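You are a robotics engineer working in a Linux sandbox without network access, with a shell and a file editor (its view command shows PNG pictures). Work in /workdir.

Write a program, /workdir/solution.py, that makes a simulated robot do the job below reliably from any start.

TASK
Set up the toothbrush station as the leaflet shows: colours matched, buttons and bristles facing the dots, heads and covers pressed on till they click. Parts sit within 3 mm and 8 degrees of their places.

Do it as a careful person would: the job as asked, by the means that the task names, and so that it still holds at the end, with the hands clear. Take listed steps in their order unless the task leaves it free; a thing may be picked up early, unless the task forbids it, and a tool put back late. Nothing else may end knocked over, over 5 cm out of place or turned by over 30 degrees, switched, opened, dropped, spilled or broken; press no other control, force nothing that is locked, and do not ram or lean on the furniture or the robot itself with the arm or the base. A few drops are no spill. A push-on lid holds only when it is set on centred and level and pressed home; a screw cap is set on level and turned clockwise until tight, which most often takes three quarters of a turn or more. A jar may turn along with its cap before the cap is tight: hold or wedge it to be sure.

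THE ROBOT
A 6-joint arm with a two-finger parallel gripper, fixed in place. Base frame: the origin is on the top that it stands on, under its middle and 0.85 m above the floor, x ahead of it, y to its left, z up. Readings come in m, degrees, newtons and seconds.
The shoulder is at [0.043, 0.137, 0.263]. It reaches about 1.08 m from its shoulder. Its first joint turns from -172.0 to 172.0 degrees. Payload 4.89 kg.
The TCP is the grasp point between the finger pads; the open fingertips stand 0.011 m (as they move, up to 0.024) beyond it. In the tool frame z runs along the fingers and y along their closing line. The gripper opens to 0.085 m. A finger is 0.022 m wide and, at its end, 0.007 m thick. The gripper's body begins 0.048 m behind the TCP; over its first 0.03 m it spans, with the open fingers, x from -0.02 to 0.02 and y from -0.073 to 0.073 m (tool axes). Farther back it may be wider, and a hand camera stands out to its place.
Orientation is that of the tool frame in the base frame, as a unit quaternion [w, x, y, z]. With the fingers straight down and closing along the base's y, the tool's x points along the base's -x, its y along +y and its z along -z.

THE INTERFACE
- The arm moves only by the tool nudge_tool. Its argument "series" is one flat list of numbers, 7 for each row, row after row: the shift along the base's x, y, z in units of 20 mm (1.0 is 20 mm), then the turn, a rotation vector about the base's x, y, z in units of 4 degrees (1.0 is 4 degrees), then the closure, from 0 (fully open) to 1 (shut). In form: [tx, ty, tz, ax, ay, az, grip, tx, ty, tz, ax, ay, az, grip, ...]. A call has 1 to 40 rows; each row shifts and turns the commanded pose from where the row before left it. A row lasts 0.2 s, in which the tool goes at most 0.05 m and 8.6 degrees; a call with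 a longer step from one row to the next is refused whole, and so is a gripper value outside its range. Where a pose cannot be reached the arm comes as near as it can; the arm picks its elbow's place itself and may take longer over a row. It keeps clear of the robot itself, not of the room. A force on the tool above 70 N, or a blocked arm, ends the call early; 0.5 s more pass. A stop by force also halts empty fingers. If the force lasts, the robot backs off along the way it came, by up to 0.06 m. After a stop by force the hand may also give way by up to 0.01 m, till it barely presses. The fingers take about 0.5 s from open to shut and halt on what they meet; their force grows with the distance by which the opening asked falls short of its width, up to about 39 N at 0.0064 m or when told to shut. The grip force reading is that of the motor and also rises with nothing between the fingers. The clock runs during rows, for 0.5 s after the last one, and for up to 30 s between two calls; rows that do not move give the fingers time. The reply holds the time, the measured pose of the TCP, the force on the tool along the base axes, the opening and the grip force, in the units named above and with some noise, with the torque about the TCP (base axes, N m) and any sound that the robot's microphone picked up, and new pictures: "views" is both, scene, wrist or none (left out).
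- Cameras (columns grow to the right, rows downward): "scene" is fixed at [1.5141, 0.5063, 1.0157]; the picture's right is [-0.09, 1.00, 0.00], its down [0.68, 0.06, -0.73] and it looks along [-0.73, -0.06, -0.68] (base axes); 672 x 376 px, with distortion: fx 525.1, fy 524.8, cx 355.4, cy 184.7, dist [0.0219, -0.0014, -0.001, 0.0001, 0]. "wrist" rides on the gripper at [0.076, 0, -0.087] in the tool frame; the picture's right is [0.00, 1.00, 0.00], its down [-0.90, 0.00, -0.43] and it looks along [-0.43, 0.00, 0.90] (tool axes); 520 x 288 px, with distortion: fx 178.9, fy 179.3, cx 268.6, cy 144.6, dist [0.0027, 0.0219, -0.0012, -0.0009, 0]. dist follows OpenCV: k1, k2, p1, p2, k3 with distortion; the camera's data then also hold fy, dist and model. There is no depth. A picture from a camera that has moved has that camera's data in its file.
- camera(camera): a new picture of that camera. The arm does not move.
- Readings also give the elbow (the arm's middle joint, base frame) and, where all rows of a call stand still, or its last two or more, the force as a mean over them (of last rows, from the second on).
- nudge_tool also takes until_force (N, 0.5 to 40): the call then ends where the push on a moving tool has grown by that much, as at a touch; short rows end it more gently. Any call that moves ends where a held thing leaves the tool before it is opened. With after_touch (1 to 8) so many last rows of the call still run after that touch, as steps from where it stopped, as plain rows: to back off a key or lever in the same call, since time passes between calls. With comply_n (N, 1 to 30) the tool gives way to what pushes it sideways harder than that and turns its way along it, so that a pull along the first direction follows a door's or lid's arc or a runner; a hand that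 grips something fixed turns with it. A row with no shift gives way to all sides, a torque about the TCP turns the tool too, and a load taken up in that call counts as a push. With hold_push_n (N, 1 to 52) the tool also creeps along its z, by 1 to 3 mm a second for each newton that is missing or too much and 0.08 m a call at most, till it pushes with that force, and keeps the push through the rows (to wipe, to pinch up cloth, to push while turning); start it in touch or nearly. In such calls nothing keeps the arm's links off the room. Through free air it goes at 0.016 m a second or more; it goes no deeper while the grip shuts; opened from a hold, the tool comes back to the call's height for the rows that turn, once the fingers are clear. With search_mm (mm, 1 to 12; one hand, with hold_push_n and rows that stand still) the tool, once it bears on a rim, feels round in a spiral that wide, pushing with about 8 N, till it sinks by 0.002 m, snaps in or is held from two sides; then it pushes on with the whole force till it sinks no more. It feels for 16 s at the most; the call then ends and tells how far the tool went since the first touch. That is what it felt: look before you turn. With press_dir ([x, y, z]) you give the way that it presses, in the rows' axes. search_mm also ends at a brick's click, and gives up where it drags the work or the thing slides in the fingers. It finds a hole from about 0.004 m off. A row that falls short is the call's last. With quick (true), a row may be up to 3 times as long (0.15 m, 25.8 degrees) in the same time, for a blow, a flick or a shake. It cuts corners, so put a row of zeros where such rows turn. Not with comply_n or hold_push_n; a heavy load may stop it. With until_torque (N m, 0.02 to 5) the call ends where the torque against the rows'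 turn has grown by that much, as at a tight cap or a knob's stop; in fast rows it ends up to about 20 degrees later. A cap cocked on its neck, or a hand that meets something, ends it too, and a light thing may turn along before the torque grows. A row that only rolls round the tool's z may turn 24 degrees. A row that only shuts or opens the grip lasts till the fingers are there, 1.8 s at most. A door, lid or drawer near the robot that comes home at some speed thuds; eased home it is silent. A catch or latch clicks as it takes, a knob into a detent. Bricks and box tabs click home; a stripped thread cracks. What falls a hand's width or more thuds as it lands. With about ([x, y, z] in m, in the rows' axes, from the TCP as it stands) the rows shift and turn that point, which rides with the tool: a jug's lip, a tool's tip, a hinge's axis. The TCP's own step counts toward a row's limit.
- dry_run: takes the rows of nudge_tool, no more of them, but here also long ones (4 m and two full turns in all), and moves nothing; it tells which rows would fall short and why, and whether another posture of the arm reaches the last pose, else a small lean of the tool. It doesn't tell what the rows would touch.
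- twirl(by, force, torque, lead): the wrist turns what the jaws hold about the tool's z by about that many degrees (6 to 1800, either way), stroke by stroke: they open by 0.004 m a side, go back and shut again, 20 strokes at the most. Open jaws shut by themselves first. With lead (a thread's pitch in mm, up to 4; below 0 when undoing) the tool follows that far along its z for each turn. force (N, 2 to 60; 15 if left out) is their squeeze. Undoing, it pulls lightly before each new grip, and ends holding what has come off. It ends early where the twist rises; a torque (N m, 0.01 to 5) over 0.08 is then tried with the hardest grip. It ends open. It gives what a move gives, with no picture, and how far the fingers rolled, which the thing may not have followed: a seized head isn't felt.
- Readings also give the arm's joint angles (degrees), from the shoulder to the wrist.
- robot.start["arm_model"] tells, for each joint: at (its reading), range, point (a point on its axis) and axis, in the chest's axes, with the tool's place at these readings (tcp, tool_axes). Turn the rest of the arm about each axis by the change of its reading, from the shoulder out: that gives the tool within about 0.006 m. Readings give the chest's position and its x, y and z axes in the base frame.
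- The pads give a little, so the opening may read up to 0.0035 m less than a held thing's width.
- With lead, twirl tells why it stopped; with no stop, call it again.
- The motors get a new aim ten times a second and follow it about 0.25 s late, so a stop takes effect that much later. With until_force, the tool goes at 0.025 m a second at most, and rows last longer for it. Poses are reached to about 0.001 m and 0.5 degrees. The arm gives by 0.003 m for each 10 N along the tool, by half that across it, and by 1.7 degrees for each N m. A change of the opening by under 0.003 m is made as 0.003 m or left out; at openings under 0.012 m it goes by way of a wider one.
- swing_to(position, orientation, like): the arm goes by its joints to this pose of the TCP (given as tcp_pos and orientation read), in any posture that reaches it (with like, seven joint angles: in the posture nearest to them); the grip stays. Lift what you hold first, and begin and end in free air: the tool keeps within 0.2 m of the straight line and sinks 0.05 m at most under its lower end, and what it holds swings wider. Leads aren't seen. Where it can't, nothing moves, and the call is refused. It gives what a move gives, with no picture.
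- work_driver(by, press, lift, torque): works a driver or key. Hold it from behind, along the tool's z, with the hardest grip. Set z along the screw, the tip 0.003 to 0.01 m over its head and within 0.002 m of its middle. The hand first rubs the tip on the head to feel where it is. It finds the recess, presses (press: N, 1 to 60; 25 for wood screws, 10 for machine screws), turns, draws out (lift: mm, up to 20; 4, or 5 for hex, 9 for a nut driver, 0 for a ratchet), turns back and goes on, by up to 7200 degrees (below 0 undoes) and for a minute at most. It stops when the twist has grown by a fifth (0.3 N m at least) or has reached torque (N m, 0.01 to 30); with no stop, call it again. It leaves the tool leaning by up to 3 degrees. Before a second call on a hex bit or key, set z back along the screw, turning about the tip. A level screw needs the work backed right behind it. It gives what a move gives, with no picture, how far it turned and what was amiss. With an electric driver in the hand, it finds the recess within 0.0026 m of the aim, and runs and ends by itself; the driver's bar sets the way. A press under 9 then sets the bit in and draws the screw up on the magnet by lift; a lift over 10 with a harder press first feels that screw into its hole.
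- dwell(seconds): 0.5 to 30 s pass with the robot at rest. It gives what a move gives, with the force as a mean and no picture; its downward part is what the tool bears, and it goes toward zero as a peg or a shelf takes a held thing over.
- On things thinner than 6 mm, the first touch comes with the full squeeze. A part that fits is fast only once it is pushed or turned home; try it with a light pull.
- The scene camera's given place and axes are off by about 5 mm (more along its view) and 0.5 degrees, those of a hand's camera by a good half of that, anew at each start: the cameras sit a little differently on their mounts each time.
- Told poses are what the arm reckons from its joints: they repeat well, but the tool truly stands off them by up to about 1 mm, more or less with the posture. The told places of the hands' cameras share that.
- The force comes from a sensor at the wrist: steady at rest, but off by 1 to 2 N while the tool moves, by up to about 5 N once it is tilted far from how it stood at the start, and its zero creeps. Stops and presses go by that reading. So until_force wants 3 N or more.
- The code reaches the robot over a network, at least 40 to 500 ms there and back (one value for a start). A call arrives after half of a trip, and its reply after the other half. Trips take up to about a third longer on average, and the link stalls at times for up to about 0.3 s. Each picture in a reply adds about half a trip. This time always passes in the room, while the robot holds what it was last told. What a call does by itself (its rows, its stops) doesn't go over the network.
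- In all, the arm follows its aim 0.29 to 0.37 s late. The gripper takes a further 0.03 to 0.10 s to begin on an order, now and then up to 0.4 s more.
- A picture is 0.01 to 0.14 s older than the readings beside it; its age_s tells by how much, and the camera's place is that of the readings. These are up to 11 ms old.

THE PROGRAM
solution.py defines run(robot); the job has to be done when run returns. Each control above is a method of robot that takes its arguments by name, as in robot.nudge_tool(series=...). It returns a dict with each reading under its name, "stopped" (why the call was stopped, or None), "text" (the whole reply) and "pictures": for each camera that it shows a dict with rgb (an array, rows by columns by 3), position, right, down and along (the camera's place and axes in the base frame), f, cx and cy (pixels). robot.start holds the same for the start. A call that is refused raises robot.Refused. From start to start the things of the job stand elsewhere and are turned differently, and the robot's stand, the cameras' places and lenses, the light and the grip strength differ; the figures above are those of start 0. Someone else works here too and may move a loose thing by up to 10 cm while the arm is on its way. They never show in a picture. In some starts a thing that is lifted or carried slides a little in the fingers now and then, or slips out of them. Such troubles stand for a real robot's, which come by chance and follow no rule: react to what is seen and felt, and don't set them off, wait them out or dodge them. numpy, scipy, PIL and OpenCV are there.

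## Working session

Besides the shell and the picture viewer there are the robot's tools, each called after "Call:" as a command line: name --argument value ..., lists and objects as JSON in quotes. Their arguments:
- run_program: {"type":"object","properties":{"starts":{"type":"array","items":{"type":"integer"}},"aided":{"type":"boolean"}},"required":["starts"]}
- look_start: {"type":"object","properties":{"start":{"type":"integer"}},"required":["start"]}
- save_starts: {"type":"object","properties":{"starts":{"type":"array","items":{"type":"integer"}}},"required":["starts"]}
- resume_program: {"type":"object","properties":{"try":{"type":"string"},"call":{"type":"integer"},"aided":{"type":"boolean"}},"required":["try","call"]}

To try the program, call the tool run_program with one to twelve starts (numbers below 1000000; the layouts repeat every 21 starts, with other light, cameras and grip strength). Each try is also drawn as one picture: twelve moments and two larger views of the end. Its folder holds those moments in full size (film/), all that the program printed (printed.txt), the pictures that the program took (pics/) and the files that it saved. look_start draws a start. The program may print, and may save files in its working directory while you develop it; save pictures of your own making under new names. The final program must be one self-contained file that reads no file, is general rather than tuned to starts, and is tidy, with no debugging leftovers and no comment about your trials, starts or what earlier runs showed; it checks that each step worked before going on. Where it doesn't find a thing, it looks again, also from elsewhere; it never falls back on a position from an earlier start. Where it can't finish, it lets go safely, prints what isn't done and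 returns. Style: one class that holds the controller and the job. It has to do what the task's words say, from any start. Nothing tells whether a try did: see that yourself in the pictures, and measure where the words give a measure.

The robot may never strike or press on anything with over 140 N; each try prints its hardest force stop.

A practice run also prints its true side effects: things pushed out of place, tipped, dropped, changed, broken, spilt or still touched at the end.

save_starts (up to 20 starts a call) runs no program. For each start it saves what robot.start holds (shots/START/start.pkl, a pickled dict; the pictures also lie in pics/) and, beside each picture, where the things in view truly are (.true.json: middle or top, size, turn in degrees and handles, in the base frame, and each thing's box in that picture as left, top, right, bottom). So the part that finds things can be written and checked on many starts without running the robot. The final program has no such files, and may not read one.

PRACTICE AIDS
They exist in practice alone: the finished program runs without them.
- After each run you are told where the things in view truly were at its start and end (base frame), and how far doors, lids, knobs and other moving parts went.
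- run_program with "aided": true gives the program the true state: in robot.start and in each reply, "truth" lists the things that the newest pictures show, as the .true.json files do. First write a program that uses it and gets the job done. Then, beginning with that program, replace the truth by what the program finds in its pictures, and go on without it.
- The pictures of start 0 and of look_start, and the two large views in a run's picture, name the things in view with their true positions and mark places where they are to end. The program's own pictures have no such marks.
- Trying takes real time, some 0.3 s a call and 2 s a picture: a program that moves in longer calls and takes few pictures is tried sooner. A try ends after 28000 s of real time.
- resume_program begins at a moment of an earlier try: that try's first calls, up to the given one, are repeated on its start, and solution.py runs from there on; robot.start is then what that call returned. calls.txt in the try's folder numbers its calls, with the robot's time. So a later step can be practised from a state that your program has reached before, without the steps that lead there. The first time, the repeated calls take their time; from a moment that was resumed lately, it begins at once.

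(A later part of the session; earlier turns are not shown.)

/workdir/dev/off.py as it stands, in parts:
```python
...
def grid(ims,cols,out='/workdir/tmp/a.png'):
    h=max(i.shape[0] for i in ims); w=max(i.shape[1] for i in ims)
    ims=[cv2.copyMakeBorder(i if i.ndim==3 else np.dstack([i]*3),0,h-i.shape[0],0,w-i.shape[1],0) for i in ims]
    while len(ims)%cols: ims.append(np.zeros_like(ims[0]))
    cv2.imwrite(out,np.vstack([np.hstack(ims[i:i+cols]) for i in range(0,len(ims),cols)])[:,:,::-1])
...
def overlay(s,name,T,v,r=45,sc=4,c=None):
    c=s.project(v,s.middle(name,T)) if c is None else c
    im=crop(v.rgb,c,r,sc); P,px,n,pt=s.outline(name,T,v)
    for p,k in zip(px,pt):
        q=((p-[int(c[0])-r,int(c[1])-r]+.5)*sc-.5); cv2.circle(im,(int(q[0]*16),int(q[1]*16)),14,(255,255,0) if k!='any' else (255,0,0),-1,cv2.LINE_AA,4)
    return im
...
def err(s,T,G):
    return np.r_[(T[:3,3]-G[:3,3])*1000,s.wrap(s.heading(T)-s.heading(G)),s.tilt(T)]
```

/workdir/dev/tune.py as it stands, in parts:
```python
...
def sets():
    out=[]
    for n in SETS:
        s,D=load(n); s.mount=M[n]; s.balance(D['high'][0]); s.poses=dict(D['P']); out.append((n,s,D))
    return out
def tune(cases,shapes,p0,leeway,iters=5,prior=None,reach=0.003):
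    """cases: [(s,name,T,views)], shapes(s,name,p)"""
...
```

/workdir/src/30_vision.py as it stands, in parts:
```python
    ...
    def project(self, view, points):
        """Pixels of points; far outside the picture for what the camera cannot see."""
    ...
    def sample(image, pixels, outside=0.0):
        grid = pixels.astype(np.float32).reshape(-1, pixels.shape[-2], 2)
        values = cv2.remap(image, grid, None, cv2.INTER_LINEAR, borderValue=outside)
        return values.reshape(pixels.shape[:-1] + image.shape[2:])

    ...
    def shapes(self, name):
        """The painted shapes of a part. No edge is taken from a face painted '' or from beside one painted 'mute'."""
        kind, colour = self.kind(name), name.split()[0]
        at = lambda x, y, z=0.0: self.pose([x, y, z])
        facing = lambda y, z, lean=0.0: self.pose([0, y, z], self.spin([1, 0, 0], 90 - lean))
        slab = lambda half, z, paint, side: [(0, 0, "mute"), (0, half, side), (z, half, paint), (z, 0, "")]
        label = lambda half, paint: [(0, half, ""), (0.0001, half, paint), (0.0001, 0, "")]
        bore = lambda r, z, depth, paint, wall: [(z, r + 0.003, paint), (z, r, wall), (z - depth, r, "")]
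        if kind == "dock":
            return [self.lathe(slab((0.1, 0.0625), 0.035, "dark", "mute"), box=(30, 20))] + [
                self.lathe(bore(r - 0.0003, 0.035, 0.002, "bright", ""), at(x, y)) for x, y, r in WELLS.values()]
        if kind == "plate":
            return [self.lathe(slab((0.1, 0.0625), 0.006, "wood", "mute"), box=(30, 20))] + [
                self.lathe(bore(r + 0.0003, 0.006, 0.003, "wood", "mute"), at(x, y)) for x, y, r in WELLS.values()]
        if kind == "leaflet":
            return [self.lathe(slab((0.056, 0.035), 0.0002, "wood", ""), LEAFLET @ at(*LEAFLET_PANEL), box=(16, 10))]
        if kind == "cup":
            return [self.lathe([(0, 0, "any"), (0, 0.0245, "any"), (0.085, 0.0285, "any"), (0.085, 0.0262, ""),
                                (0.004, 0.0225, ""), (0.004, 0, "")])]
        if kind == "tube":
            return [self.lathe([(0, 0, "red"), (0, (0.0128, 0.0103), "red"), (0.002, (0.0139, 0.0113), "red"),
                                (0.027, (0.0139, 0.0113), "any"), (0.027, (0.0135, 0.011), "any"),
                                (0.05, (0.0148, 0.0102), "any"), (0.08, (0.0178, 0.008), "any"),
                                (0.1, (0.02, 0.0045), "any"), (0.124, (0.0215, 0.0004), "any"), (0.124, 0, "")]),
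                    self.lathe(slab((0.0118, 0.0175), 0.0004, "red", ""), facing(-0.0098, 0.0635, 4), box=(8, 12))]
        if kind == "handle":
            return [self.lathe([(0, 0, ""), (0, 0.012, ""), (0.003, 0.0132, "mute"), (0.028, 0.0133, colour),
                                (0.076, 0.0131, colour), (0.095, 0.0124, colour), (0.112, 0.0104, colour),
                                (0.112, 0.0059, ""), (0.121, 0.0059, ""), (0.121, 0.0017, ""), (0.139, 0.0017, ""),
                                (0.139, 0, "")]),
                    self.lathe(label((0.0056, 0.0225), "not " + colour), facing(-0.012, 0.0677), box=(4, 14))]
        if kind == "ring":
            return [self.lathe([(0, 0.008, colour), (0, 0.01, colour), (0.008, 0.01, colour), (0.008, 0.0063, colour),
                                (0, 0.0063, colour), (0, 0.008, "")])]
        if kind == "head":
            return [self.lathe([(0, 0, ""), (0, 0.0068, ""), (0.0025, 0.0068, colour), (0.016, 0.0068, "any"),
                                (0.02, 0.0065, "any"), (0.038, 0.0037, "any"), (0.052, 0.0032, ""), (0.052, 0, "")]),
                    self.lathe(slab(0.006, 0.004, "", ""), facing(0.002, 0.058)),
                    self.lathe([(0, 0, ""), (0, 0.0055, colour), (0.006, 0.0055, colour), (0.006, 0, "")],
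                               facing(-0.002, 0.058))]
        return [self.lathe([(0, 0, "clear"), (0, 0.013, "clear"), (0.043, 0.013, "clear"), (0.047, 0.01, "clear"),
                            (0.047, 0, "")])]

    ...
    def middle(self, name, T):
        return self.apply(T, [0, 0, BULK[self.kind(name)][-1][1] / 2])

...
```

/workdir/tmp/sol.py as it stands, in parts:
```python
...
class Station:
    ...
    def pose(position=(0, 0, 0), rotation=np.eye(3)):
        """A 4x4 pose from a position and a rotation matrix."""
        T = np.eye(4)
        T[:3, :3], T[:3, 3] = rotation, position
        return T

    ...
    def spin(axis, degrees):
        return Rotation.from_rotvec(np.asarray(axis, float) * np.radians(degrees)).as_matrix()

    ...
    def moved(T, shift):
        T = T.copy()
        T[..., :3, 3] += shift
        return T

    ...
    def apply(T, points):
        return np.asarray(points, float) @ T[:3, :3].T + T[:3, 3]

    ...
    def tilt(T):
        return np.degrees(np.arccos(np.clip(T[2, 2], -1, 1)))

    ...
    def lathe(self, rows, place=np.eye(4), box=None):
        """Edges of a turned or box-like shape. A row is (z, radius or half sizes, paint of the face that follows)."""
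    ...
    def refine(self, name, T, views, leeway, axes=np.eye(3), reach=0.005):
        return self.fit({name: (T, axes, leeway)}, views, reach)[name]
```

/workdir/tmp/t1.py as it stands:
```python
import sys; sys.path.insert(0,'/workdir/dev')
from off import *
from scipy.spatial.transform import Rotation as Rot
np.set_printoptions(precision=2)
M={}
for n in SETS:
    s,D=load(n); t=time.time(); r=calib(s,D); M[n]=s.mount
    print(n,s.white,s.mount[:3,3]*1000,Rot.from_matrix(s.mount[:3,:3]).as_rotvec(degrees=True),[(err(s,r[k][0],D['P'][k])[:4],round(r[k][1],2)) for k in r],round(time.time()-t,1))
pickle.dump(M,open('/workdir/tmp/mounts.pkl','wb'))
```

```bash
cd /workdir; cat > tmp/t5.py <<'E'
import sys; sys.path.insert(0,'/workdir/dev')
from tune import *
np.set_printoptions(precision=2)
S=sets()
facing = lambda y, z, lean=0.0: sol.Station.pose([0, y, z], sol.Station.spin(None,[1, 0, 0], 90 - lean) if 0 else sol.Station.spin([1,0,0],90-lean))
def ring(s,name,p):
    c=name.split()[0]; ro,ri,h,z0=p
    return [s.lathe([(z0,.008,c),(z0,ro,c),(h,ro,c),(h,ri,c),(z0,ri,c),(z0,.008,"")])]
def head(s,name,p):
    c=name.split()[0]; r,z0,z1,r2,r3,r4,rb,yb0,yb1,zb=p
    return [s.lathe([(0,0,""),(0,.0068,""),(z0,r,c),(z1,r,"any"),(0.02,r2,"any"),(0.038,r3,"any"),(0.052,r4,""),(0.052,0,"")]),
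        s.lathe([(0,0,""),(0,.006,""),(.004,.006,""),(.004,0,"")],facing(0.002,0.058)),
        s.lathe([(0,0,""),(0,rb,c),(yb1-yb0,rb,c),(yb1-yb0,0,"")],facing(-yb0,zb))]
ims=[]
for k,f,p0,r in (('ring',ring,[.01,.0063,.008,0],22),('head',head,[.0068,.0025,.016,.0065,.0037,.0032,.0055,.002,.008,.058],44)):
    cases=[(s,c+' '+k,D['P'][c+' '+k],D['pink handle']+D['green head']+D['blue ring']) for n,s,D in S for c in ('pink','blue','green')]
    p,cases=tune(cases,f,p0,(.003,.003,.00001,.1,.1,.1),6)
    for i,(n,s,D) in enumerate(S):
        out=[]
        for c in ('pink','blue','green'):
            name=c+' '+k; G=D['P'][name]
            T,sh=s.refine(name,s.moved(G,[.002,-.002,0])@s.pose(rotation=s.spin([0,0,1],8)),cases[3*i][3],(.01,.01,.01,.1,.1,15)); out.append(np.r_[err(s,T,G)[:4],sh])
            if i<4 and name in D: ims+=[overlay(s,name,T,v,r,176/r) for v in D[name]]
        print(n,*out)
grid(ims,4)
E
python3 tmp/t5.py
```

```text
0 [9.91 6.14 8.48 1.62] 0.772 near [1308.09   -0.12    0.47] far [875.32  -0.12   0.53]
5 [9.94 6.02 8.58 3.6 ] 0.828 near [1320.57    0.      0.35] far [883.49  -0.04   0.4 ]
3 [-0.42  0.4  -0.33  9.29  0.79] [ 0.09 -0.08  0.74  6.97  0.86] [-0.7  -0.6   0.27  8.87  0.77]
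5 [ 0.33 -0.42  0.41  7.91  0.84] [-0.49  0.05  0.16  5.88  0.77] [-0.7   0.47 -0.06  8.45  0.86]
6 [ 0.82 -0.05 -0.59  8.71  0.8 ] [ 0.89 -0.49  0.2   8.17  0.82] [ 0.74 -0.92 -0.61  5.84  0.8 ]
8 [-0.34 -0.42 -0.53  8.85  0.8 ] [ 0.42 -0.41  0.7   7.48  0.88] [ 0.49 -0.53 -0.21  7.26  0.85]
11 [ 1.22  0.04 -0.29  8.49  0.88] [0.89 0.19 0.32 8.8  0.87] [ 1.08  0.08 -0.22  7.36  0.92]
12 [-0.06  0.46  0.25  7.16  0.74] [ 0.85  0.19  0.21 10.71  0.85] [-0.15  0.31  0.1   7.08  0.85]
13 [ 0.51 -0.64  0.42  7.74  0.73] [ 0.58  0.12  0.1  11.1   0.83] [-0.34 -0.69 -0.06 10.48  0.88]
14 [ 0.16 -0.85 -0.12  8.05  0.8 ] [ 0.55 -1.06  0.92  4.61  0.93] [ 0.71 -1.01  0.02  9.48  0.89]
0 [ 6.77  3.72 16.12  6.75  3.5   3.32  5.56  1.55  7.37 57.69] 0.743 near [1491.17   -0.11    0.57] far [930.25  -0.02   0.58]
5 [ 6.75  4.03 16.23  6.87  3.45  3.52  5.59  1.33  7.11 57.55] 0.797 near [1494.42    0.06    0.38] far [930.79   0.06   0.43]
3 [-0.22  0.22 -0.36  1.55  0.81] [-1.21 -0.46 -0.63 -0.17  0.73] [-0.41 -0.23 -0.27  0.38  0.7 ]
5 [0.1  0.38 0.   1.31 0.89] [-0.33 -0.27  0.02  1.98  0.85] [-0.46 -0.12  0.03  0.74  0.86]
6 [ 0.64  0.23 -0.05  1.33  0.81] [-0.1   0.09 -0.19  0.54  0.66] [ 0.65 -0.49 -0.04  0.45  0.75]
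8 [-0.06 -0.51 -0.29  1.51  0.76] [ 0.01 -0.46 -0.12 -2.99  0.77] [-0.18 -0.48 -0.28 -0.06  0.75]
11 [0.42 0.05 0.16 0.01 0.87] [ 0.6  -0.15  0.25  0.23  0.87] [ 1.44  0.23  0.1  -1.32  0.85]
12 [ 0.4   1.29  0.34 -0.03  0.86] [0.57 0.37 0.58 1.03 0.89] [ 0.42  1.2   0.33 -1.07  0.84]
13 [ 0.14  0.31  0.24 -0.16  0.85] [0.3  0.41 0.34 0.41 0.89] [ 0.23  0.19  0.18 -2.37  0.83]
14 [ 0.06 -1.11 -0.33  0.54  0.72] [ 0.34 -1.27  0.02  0.48  0.66] [ 0.57 -0.12 -0.49  0.98  0.71]
```

View /workdir/tmp/a.png

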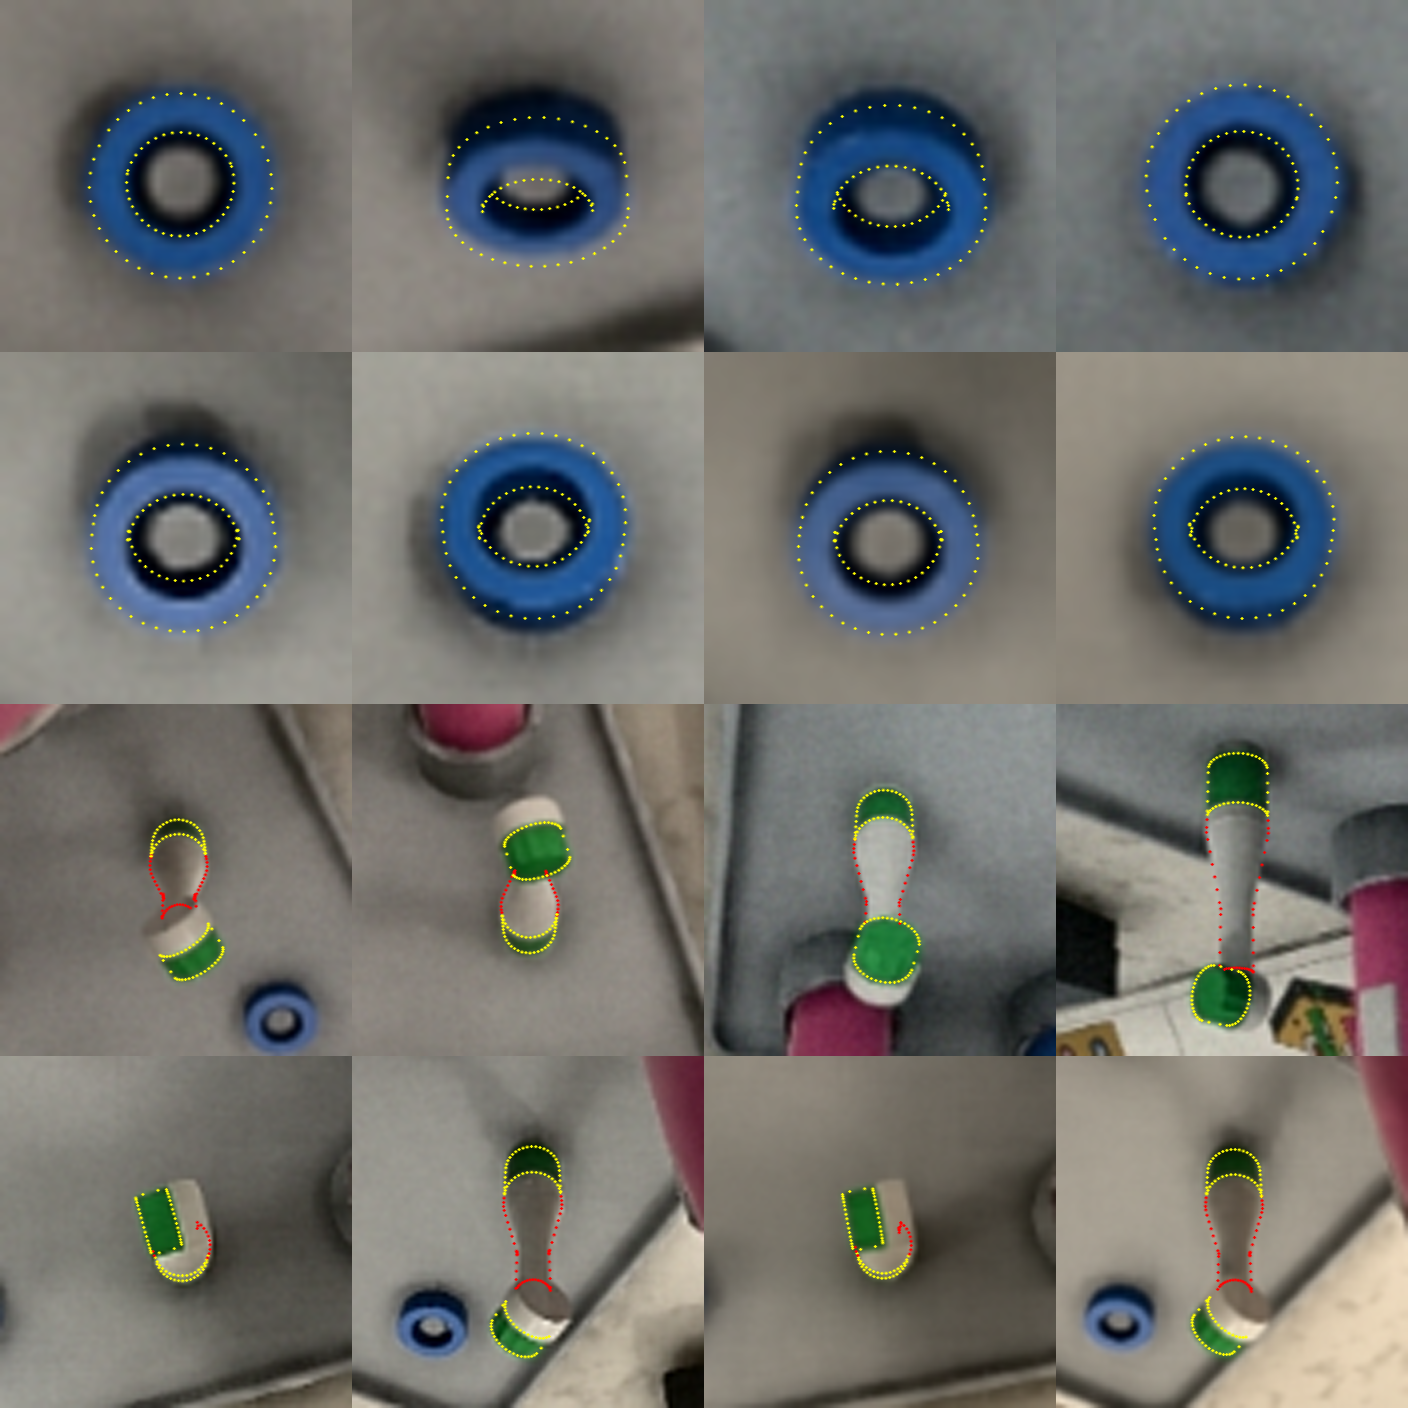

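```bash
cd /workdir; python3 - <<'E'
p='src/30_vision.py'; t=open(p).read()
old=t[t.index('        if kind == "ring":'):t.index('        return [self.lathe([(0, 0, "clear")')]
new='''        if kind == "ring":
            return [self.lathe([(0, 0.008, colour), (0, 0.01, ""), (0.008, 0.01, colour), (0.008, 0.0063, ""),
                                (0, 0.0063, colour), (0, 0.008, "")])]
        if kind == "head":
            return [self.lathe([(0, 0, ""), (0, 0.0068, ""), (0.0035, 0.0068, colour), (0.0162, 0.0068, "any"),
                                (0.02, 0.0068, "any"), (0.038, 0.0035, "any"), (0.049, 0.0034, ""), (0.052, 0.0034, ""),
                                (0.052, 0, "")]),
                    self.lathe(slab(0.0063, 0.005, "", ""), facing(0.0037, 0.0576)),
                    self.lathe([(0, 0, ""), (0, 0.0056, colour), (0.0058, 0.0056, colour), (0.0058, 0, "")],
                               facing(-0.0013, 0.0576))]
'''
t=t.replace(old,new); t=t.replace('bore(r - 0.0003, 0.035','bore(r, 0.035').replace('bore(r + 0.0003, 0.006','bore(r, 0.006')
open(p,'w').write(t)
E
python3 tmp/t1.py >/dev/null
cat > tmp/t5.py <<'E'
import sys; sys.path.insert(0,'/workdir/dev')
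from tune import *
np.set_printoptions(precision=2)
S=sets()
facing = lambda y, z, lean=0.0: sol.Station.pose([0, y, z], sol.Station.spin([1,0,0],90-lean))
def cup(s,name,p):
    r0,r1,ri,h=p
    return [s.lathe([(0, 0, "any"), (0, r0, "any"), (h, r1, "bright"), (h, ri, ""),(0.004, 0.0225, ""), (0.004, 0, "")])]
def tube(s,name,p):
    a,b,h,x1,y1,x2,y2,x3,y3,x4,y4,top,w,z0,z1,yl=p
    return [s.lathe([(0, 0, "red"), (0, (a-.001,b-.001), "red"), (0.002, (a,b), "red"),(h,(a,b),"any"),(h,(x1,y1),"any"),(0.05,(x2,y2),"any"),(0.08,(x3,y3),"any"),(0.1,(x4,y4),"any"),(top,(.0215,.0004),"any"),(top,0,"")]),
       s.lathe([(0,(w,(z1-z0)/2),""),(1e-4,(w,(z1-z0)/2),"red"),(1e-4,0,"")],facing(-yl,(z0+z1)/2,4),box=(8,12))]
ims=[]
for name,f,p0,r in (('cup',cup,[.0245,.0285,.0262,.085],70),('tube',tube,[.0139,.0113,.027,.0135,.011,.0148,.0102,.0178,.008,.02,.0045,.124,.0118,.046,.081,.0098],70)):
    cases=[(s,name,D['P'][name],D['cup']+D['tube']+D['plate']+D['over'][2:]+D['third cover']) for n,s,D in S]
    p,cases=tune(cases,f,p0,(.003,.003,.00001,.1,.1,.1),8,prior=.0008)
    for i,(n,s,D) in enumerate(S):
        G=D['P'][name]
        T,sh=s.refine(name,s.moved(G,[.002,-.002,0])@s.pose(rotation=s.spin([0,0,1],8)),D[name],(.01,.01,.001,.1,.1,15))
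        print(n,np.r_[err(s,T,G)[:4],sh],end=' | ')
        if i<2 or name=='tube' and i<4: ims+=[overlay(s,name,T,v,r,160/r) for v in D[name]]
    print()
grid(ims,4)
E
python3 tmp/t5.py
```

```text
0 [24.48 28.48 25.56 85.26] 0.673 near [1386.32    0.13    0.74] far [776.2    0.16   0.63]
7 [24.53 28.48 25.44 85.37] 0.7 near [1387.86   -0.12    0.59] far [777.54   0.04   0.53]
3 [-0.58 -0.25  0.04  5.72  0.78] | 5 [-0.65  0.21 -0.09  6.48  0.79] | 6 [ 0.39 -0.3  -0.39 10.52  0.7 ] | 8 [-0.8   0.08  0.29  5.44  0.74] | 11 [0.45 0.07 0.39 6.57 0.79] | 12 [ 0.28  0.95 -0.4   7.46  0.74] | 13 [ 0.02 -0.73 -0.01  5.49  0.8 ] | 14 [ 0.36 -0.25 -0.23  8.58  0.69] | 
0 [ 13.8   12.21  27.55  13.72  12.22  15.35  11.3   17.97   9.17  20.02   4.52 124.38  12.06  46.12  83.26  10.65] 0.425 near [1271.99    0.73    1.52] far [820.94   0.6    1.21]
7 [ 13.77  13.76  28.66  13.76  13.7   15.92  13.21  18.39   9.74  20.04   5.33 125.01  12.08  46.5   84.14  11.39] 0.666 near [1277.17    0.06    0.6 ] far [819.41   0.12   0.62]
3 [ 0.33 -0.12 -0.05 -2.32  0.75] | 5 [-1.04  0.06 -0.11 -0.95  0.7 ] | 6 [ 0.33 -0.74 -0.18  0.13  0.61] | 8 [-0.   -0.32  0.01 -0.37  0.63] | 11 [ 1.36 -0.23  0.55 -0.95  0.67] | 12 [-0.03  0.74 -0.07  0.61  0.64] | 13 [ 0.32 -0.02  0.11 -1.68  0.84] | 14 [ 0.52 -0.25 -0.45 -0.91  0.55] | 
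```

View /workdir/tmp/a.png

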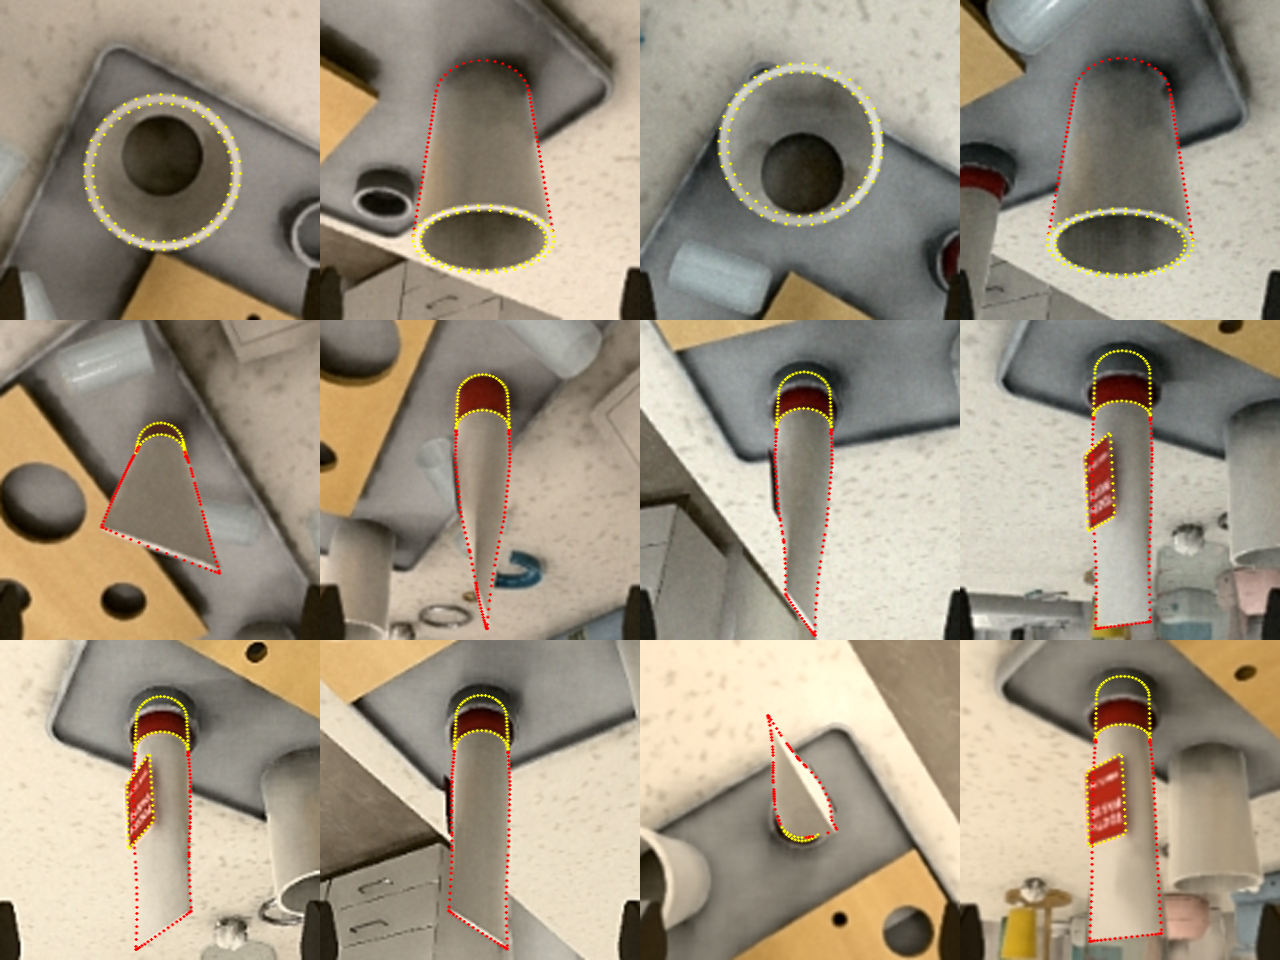

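```bash
cd /workdir; python3 - <<'E'
p='src/30_vision.py'; t=open(p).read()
old=t[t.index('        if kind == "cup":'):t.index('        if kind == "handle":')]
new='''        if kind == "cup":
            return [self.lathe([(0, 0, "any"), (0, 0.0245, "any"), (0.0853, 0.0285, "bright"), (0.0853, 0.0255, ""),
                                (0.004, 0.0215, ""), (0.004, 0, "")])]
        if kind == "tube":
            return [self.lathe([(0, 0, ""), (0, 0.0138, "mute"), (0.016, 0.0138, "red"), (0.0285, 0.0138, "any"),
                                (0.05, (0.0159, 0.0132), "any"), (0.08, (0.0184, 0.0097), "any"),
                                (0.1, (0.02, 0.0053), "any"), (0.125, (0.0215, 0.0004), "any"), (0.125, 0, "")]),
                    self.lathe(label((0.012, 0.018), "red"), facing(-0.0135, 0.0645), box=(8, 12))]
'''
t=t.replace(old,new)
open(p,'w').write(t)
E
cat > tmp/t5.py <<'E'
import sys; sys.path.insert(0,'/workdir/dev')
from tune import *
np.set_printoptions(precision=2)
S=sets()
facing = lambda y, z, lean=0.0: sol.Station.pose([0, y, z], sol.Station.spin([1,0,0],90-lean))
def tube(s,name,p):
    w,z0,z1,yl,lean=p
    return [sol.Station.shapes(s,name)[0],
       s.lathe([(0,(w,(z1-z0)/2),""),(1e-4,(w,(z1-z0)/2),"red"),(1e-4,0,"")],facing(-yl,(z0+z1)/2,lean*2000),box=(8,12))]
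cases=[(s,'tube',D['P']['tube'],D['cup']+D['tube']+D['plate']+D['over'][2:]+D['third cover']) for n,s,D in S]
p,cases=tune(cases,tube,[.012,.046,.083,.013,0],(.003,.003,.00001,.1,.1,.1),8,prior=.0008)
# covers: find axis by trying headings
ims=[]; CP={}
for n,s,D in S:
    for name in sol.COVERS:
        G=D['P'][name]; c=s.middle(name,G); t=time.time()
        if s.tilt(G)<10: cand=[G]
        else: cand=[s.pose(c,s.spin([0,0,1],a)@s.spin([0,1,0],90))@s.pose([0,0,-.0235]) for a in range(0,180,30)]
        rs=[s.refine(name,T,D[name],(.004,.004,.0003,.1,.1,20)) for T in cand]
        T,sh=max(rs,key=lambda r:r[1]); s.poses[name]=T; CP[n,name]=T
        F=T@s.pose([0,0,.047],s.spin([1,0,0],180)); T2,sh2=s.refine(name,F,D[name],(.004,.004,.0003,.1,.1,20))
        print(n,name[:3],round(s.tilt(T)),(s.middle(name,T)-c)*1000,round(sh,2),round(sh2,2),end=' | ')
        if s.tilt(T)>10 and len(ims)<24: ims+=[overlay(s,name,T,v,45,2.5) for v in D[name]]
    print()
pickle.dump(CP,open('/workdir/tmp/cp.pkl','wb'))
grid(ims,6)
E
python3 tmp/t5.py
```

```text
0 [11.95 47.39 83.55 11.86  2.33] 0.692 near [1273.96    0.12    0.56] far [863.11   0.2    0.61]
7 [12.07 47.83 83.21 11.38  3.41] 0.738 near [1276.6     0.1     0.49] far [866.63   0.16   0.5 ]
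3 fir 90 [-2.65  2.26  0.1 ] 0.75 0.79 | 3 sec 90 [-0.52  1.03 -0.13] 0.79 0.71 | 3 thi 90 [-0.47 -0.63  0.43] 0.85 0.67 | 
5 fir 0 [-0.16  0.2   0.01] 0.75 0.69 | 5 sec 90 [-0.49  0.7   0.33] 0.75 0.77 | 5 thi 90 [-0.1   0.72 -0.03] 0.75 0.66 | 
6 fir 0 [ 0.06  0.35 -0.08] 0.82 0.63 | 6 sec 90 [ 0.65 -0.66 -0.21] 0.79 0.73 | 6 thi 90 [ 0.07 -0.05 -0.04] 0.76 0.68 | 
8 fir 0 [0.05 0.26 0.13] 0.89 0.78 | 8 sec 90 [-0.27 -0.36  0.24] 0.77 0.65 | 8 thi 0 [0.35 0.44 0.21] 0.67 0.53 | 
11 fir 90 [ 1.21 -0.52  0.25] 0.87 0.83 | 11 sec 90 [ 1.53 -0.13  0.42] 0.85 0.8 | 11 thi 90 [1.   0.62 0.5 ] 0.79 0.78 | 
12 fir 0 [-0.18  1.   -0.2 ] 0.89 0.7 | 12 sec 90 [ 0.04  1.63 -0.1 ] 0.74 0.67 | 12 thi 0 [-0.2   0.95  0.21] 0.82 0.58 | 
13 fir 90 [-0.39 -0.03  0.17] 0.72 0.66 | 13 sec 90 [0.33 0.03 0.16] 0.8 0.7 | 13 thi 90 [ 0.22  0.18 -0.06] 0.77 0.66 | 
14 fir 90 [-0.46 -1.71 -0.13] 0.79 0.76 | 14 sec 0 [ 0.56 -0.29 -0.15] 0.73 0.6 | 14 thi 0 [ 0.52  0.14 -0.03] 0.77 0.59 | 
```

View /workdir/tmp/a.png

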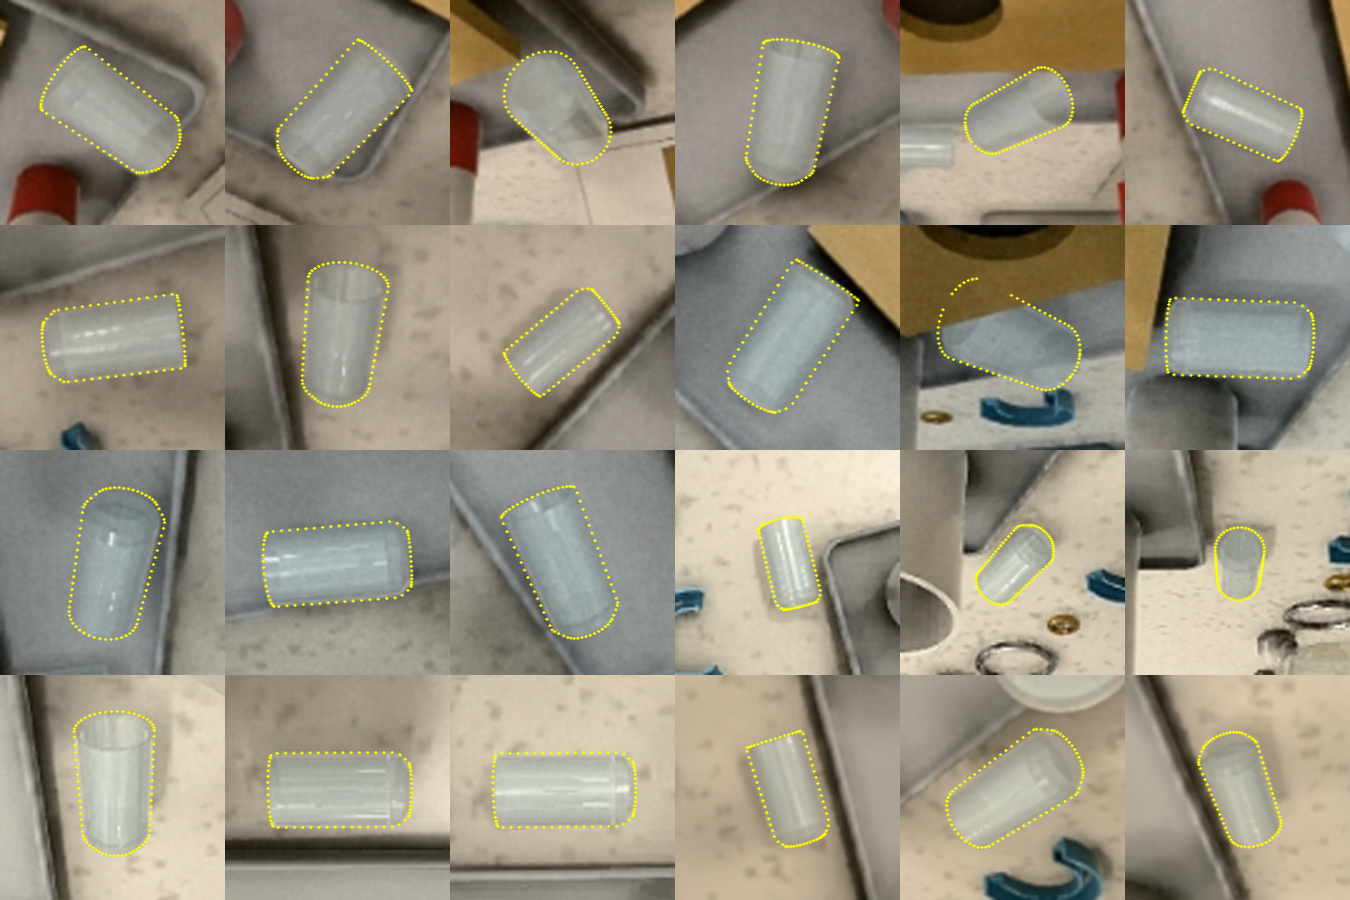

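```bash
cd /workdir; python3 - <<'E'
p='src/30_vision.py'; t=open(p).read()
t=t.replace('facing(-0.0135, 0.0645), box=(8, 12)','facing(-0.0114, 0.0655, 6.8), box=(8, 12)')
open(p,'w').write(t)
E
cat > tmp/t6.py <<'E'
import sys; sys.path.insert(0,'/workdir/dev')
from tune import *
S=sets(); ims=[]
def rect(s,v,F,xr,yr,z,res=.0006):
    X,Y=np.meshgrid(np.arange(*xr,res),np.arange(yr[1],yr[0],-res)); im=s.sample(v.rgb,s.project(v,s.apply(F,np.dstack([X,Y,0*X+z])))).copy()
    for x in np.arange(np.ceil(xr[0]/.05)*.05,xr[1],.05):
        for y in np.arange(np.ceil(yr[0]/.05)*.05,yr[1],.05): cv2.drawMarker(im,(int(round((x-xr[0])/res)),int(round((yr[1]-y)/res))),(255,0,0) if abs(x)+abs(y)>1e-6 else (0,255,0),0,7)
    return im
for n,s,D in S[:1]+S[3:4]:
    F=D['P']['plate'].copy(); F[2,3]=0; ims.append(rect(s,D['over'][2],F,(-.16,.26),(-.12,.2),.012))
    F=D['P']['blue handle'].copy(); F[2,3]=0; ims.append(rect(s,D['over'][0],F,(-.2,.2),(-.22,.1),.012))
grid(ims,2)
E
python3 tmp/t6.py
```

```text
(no output)
```

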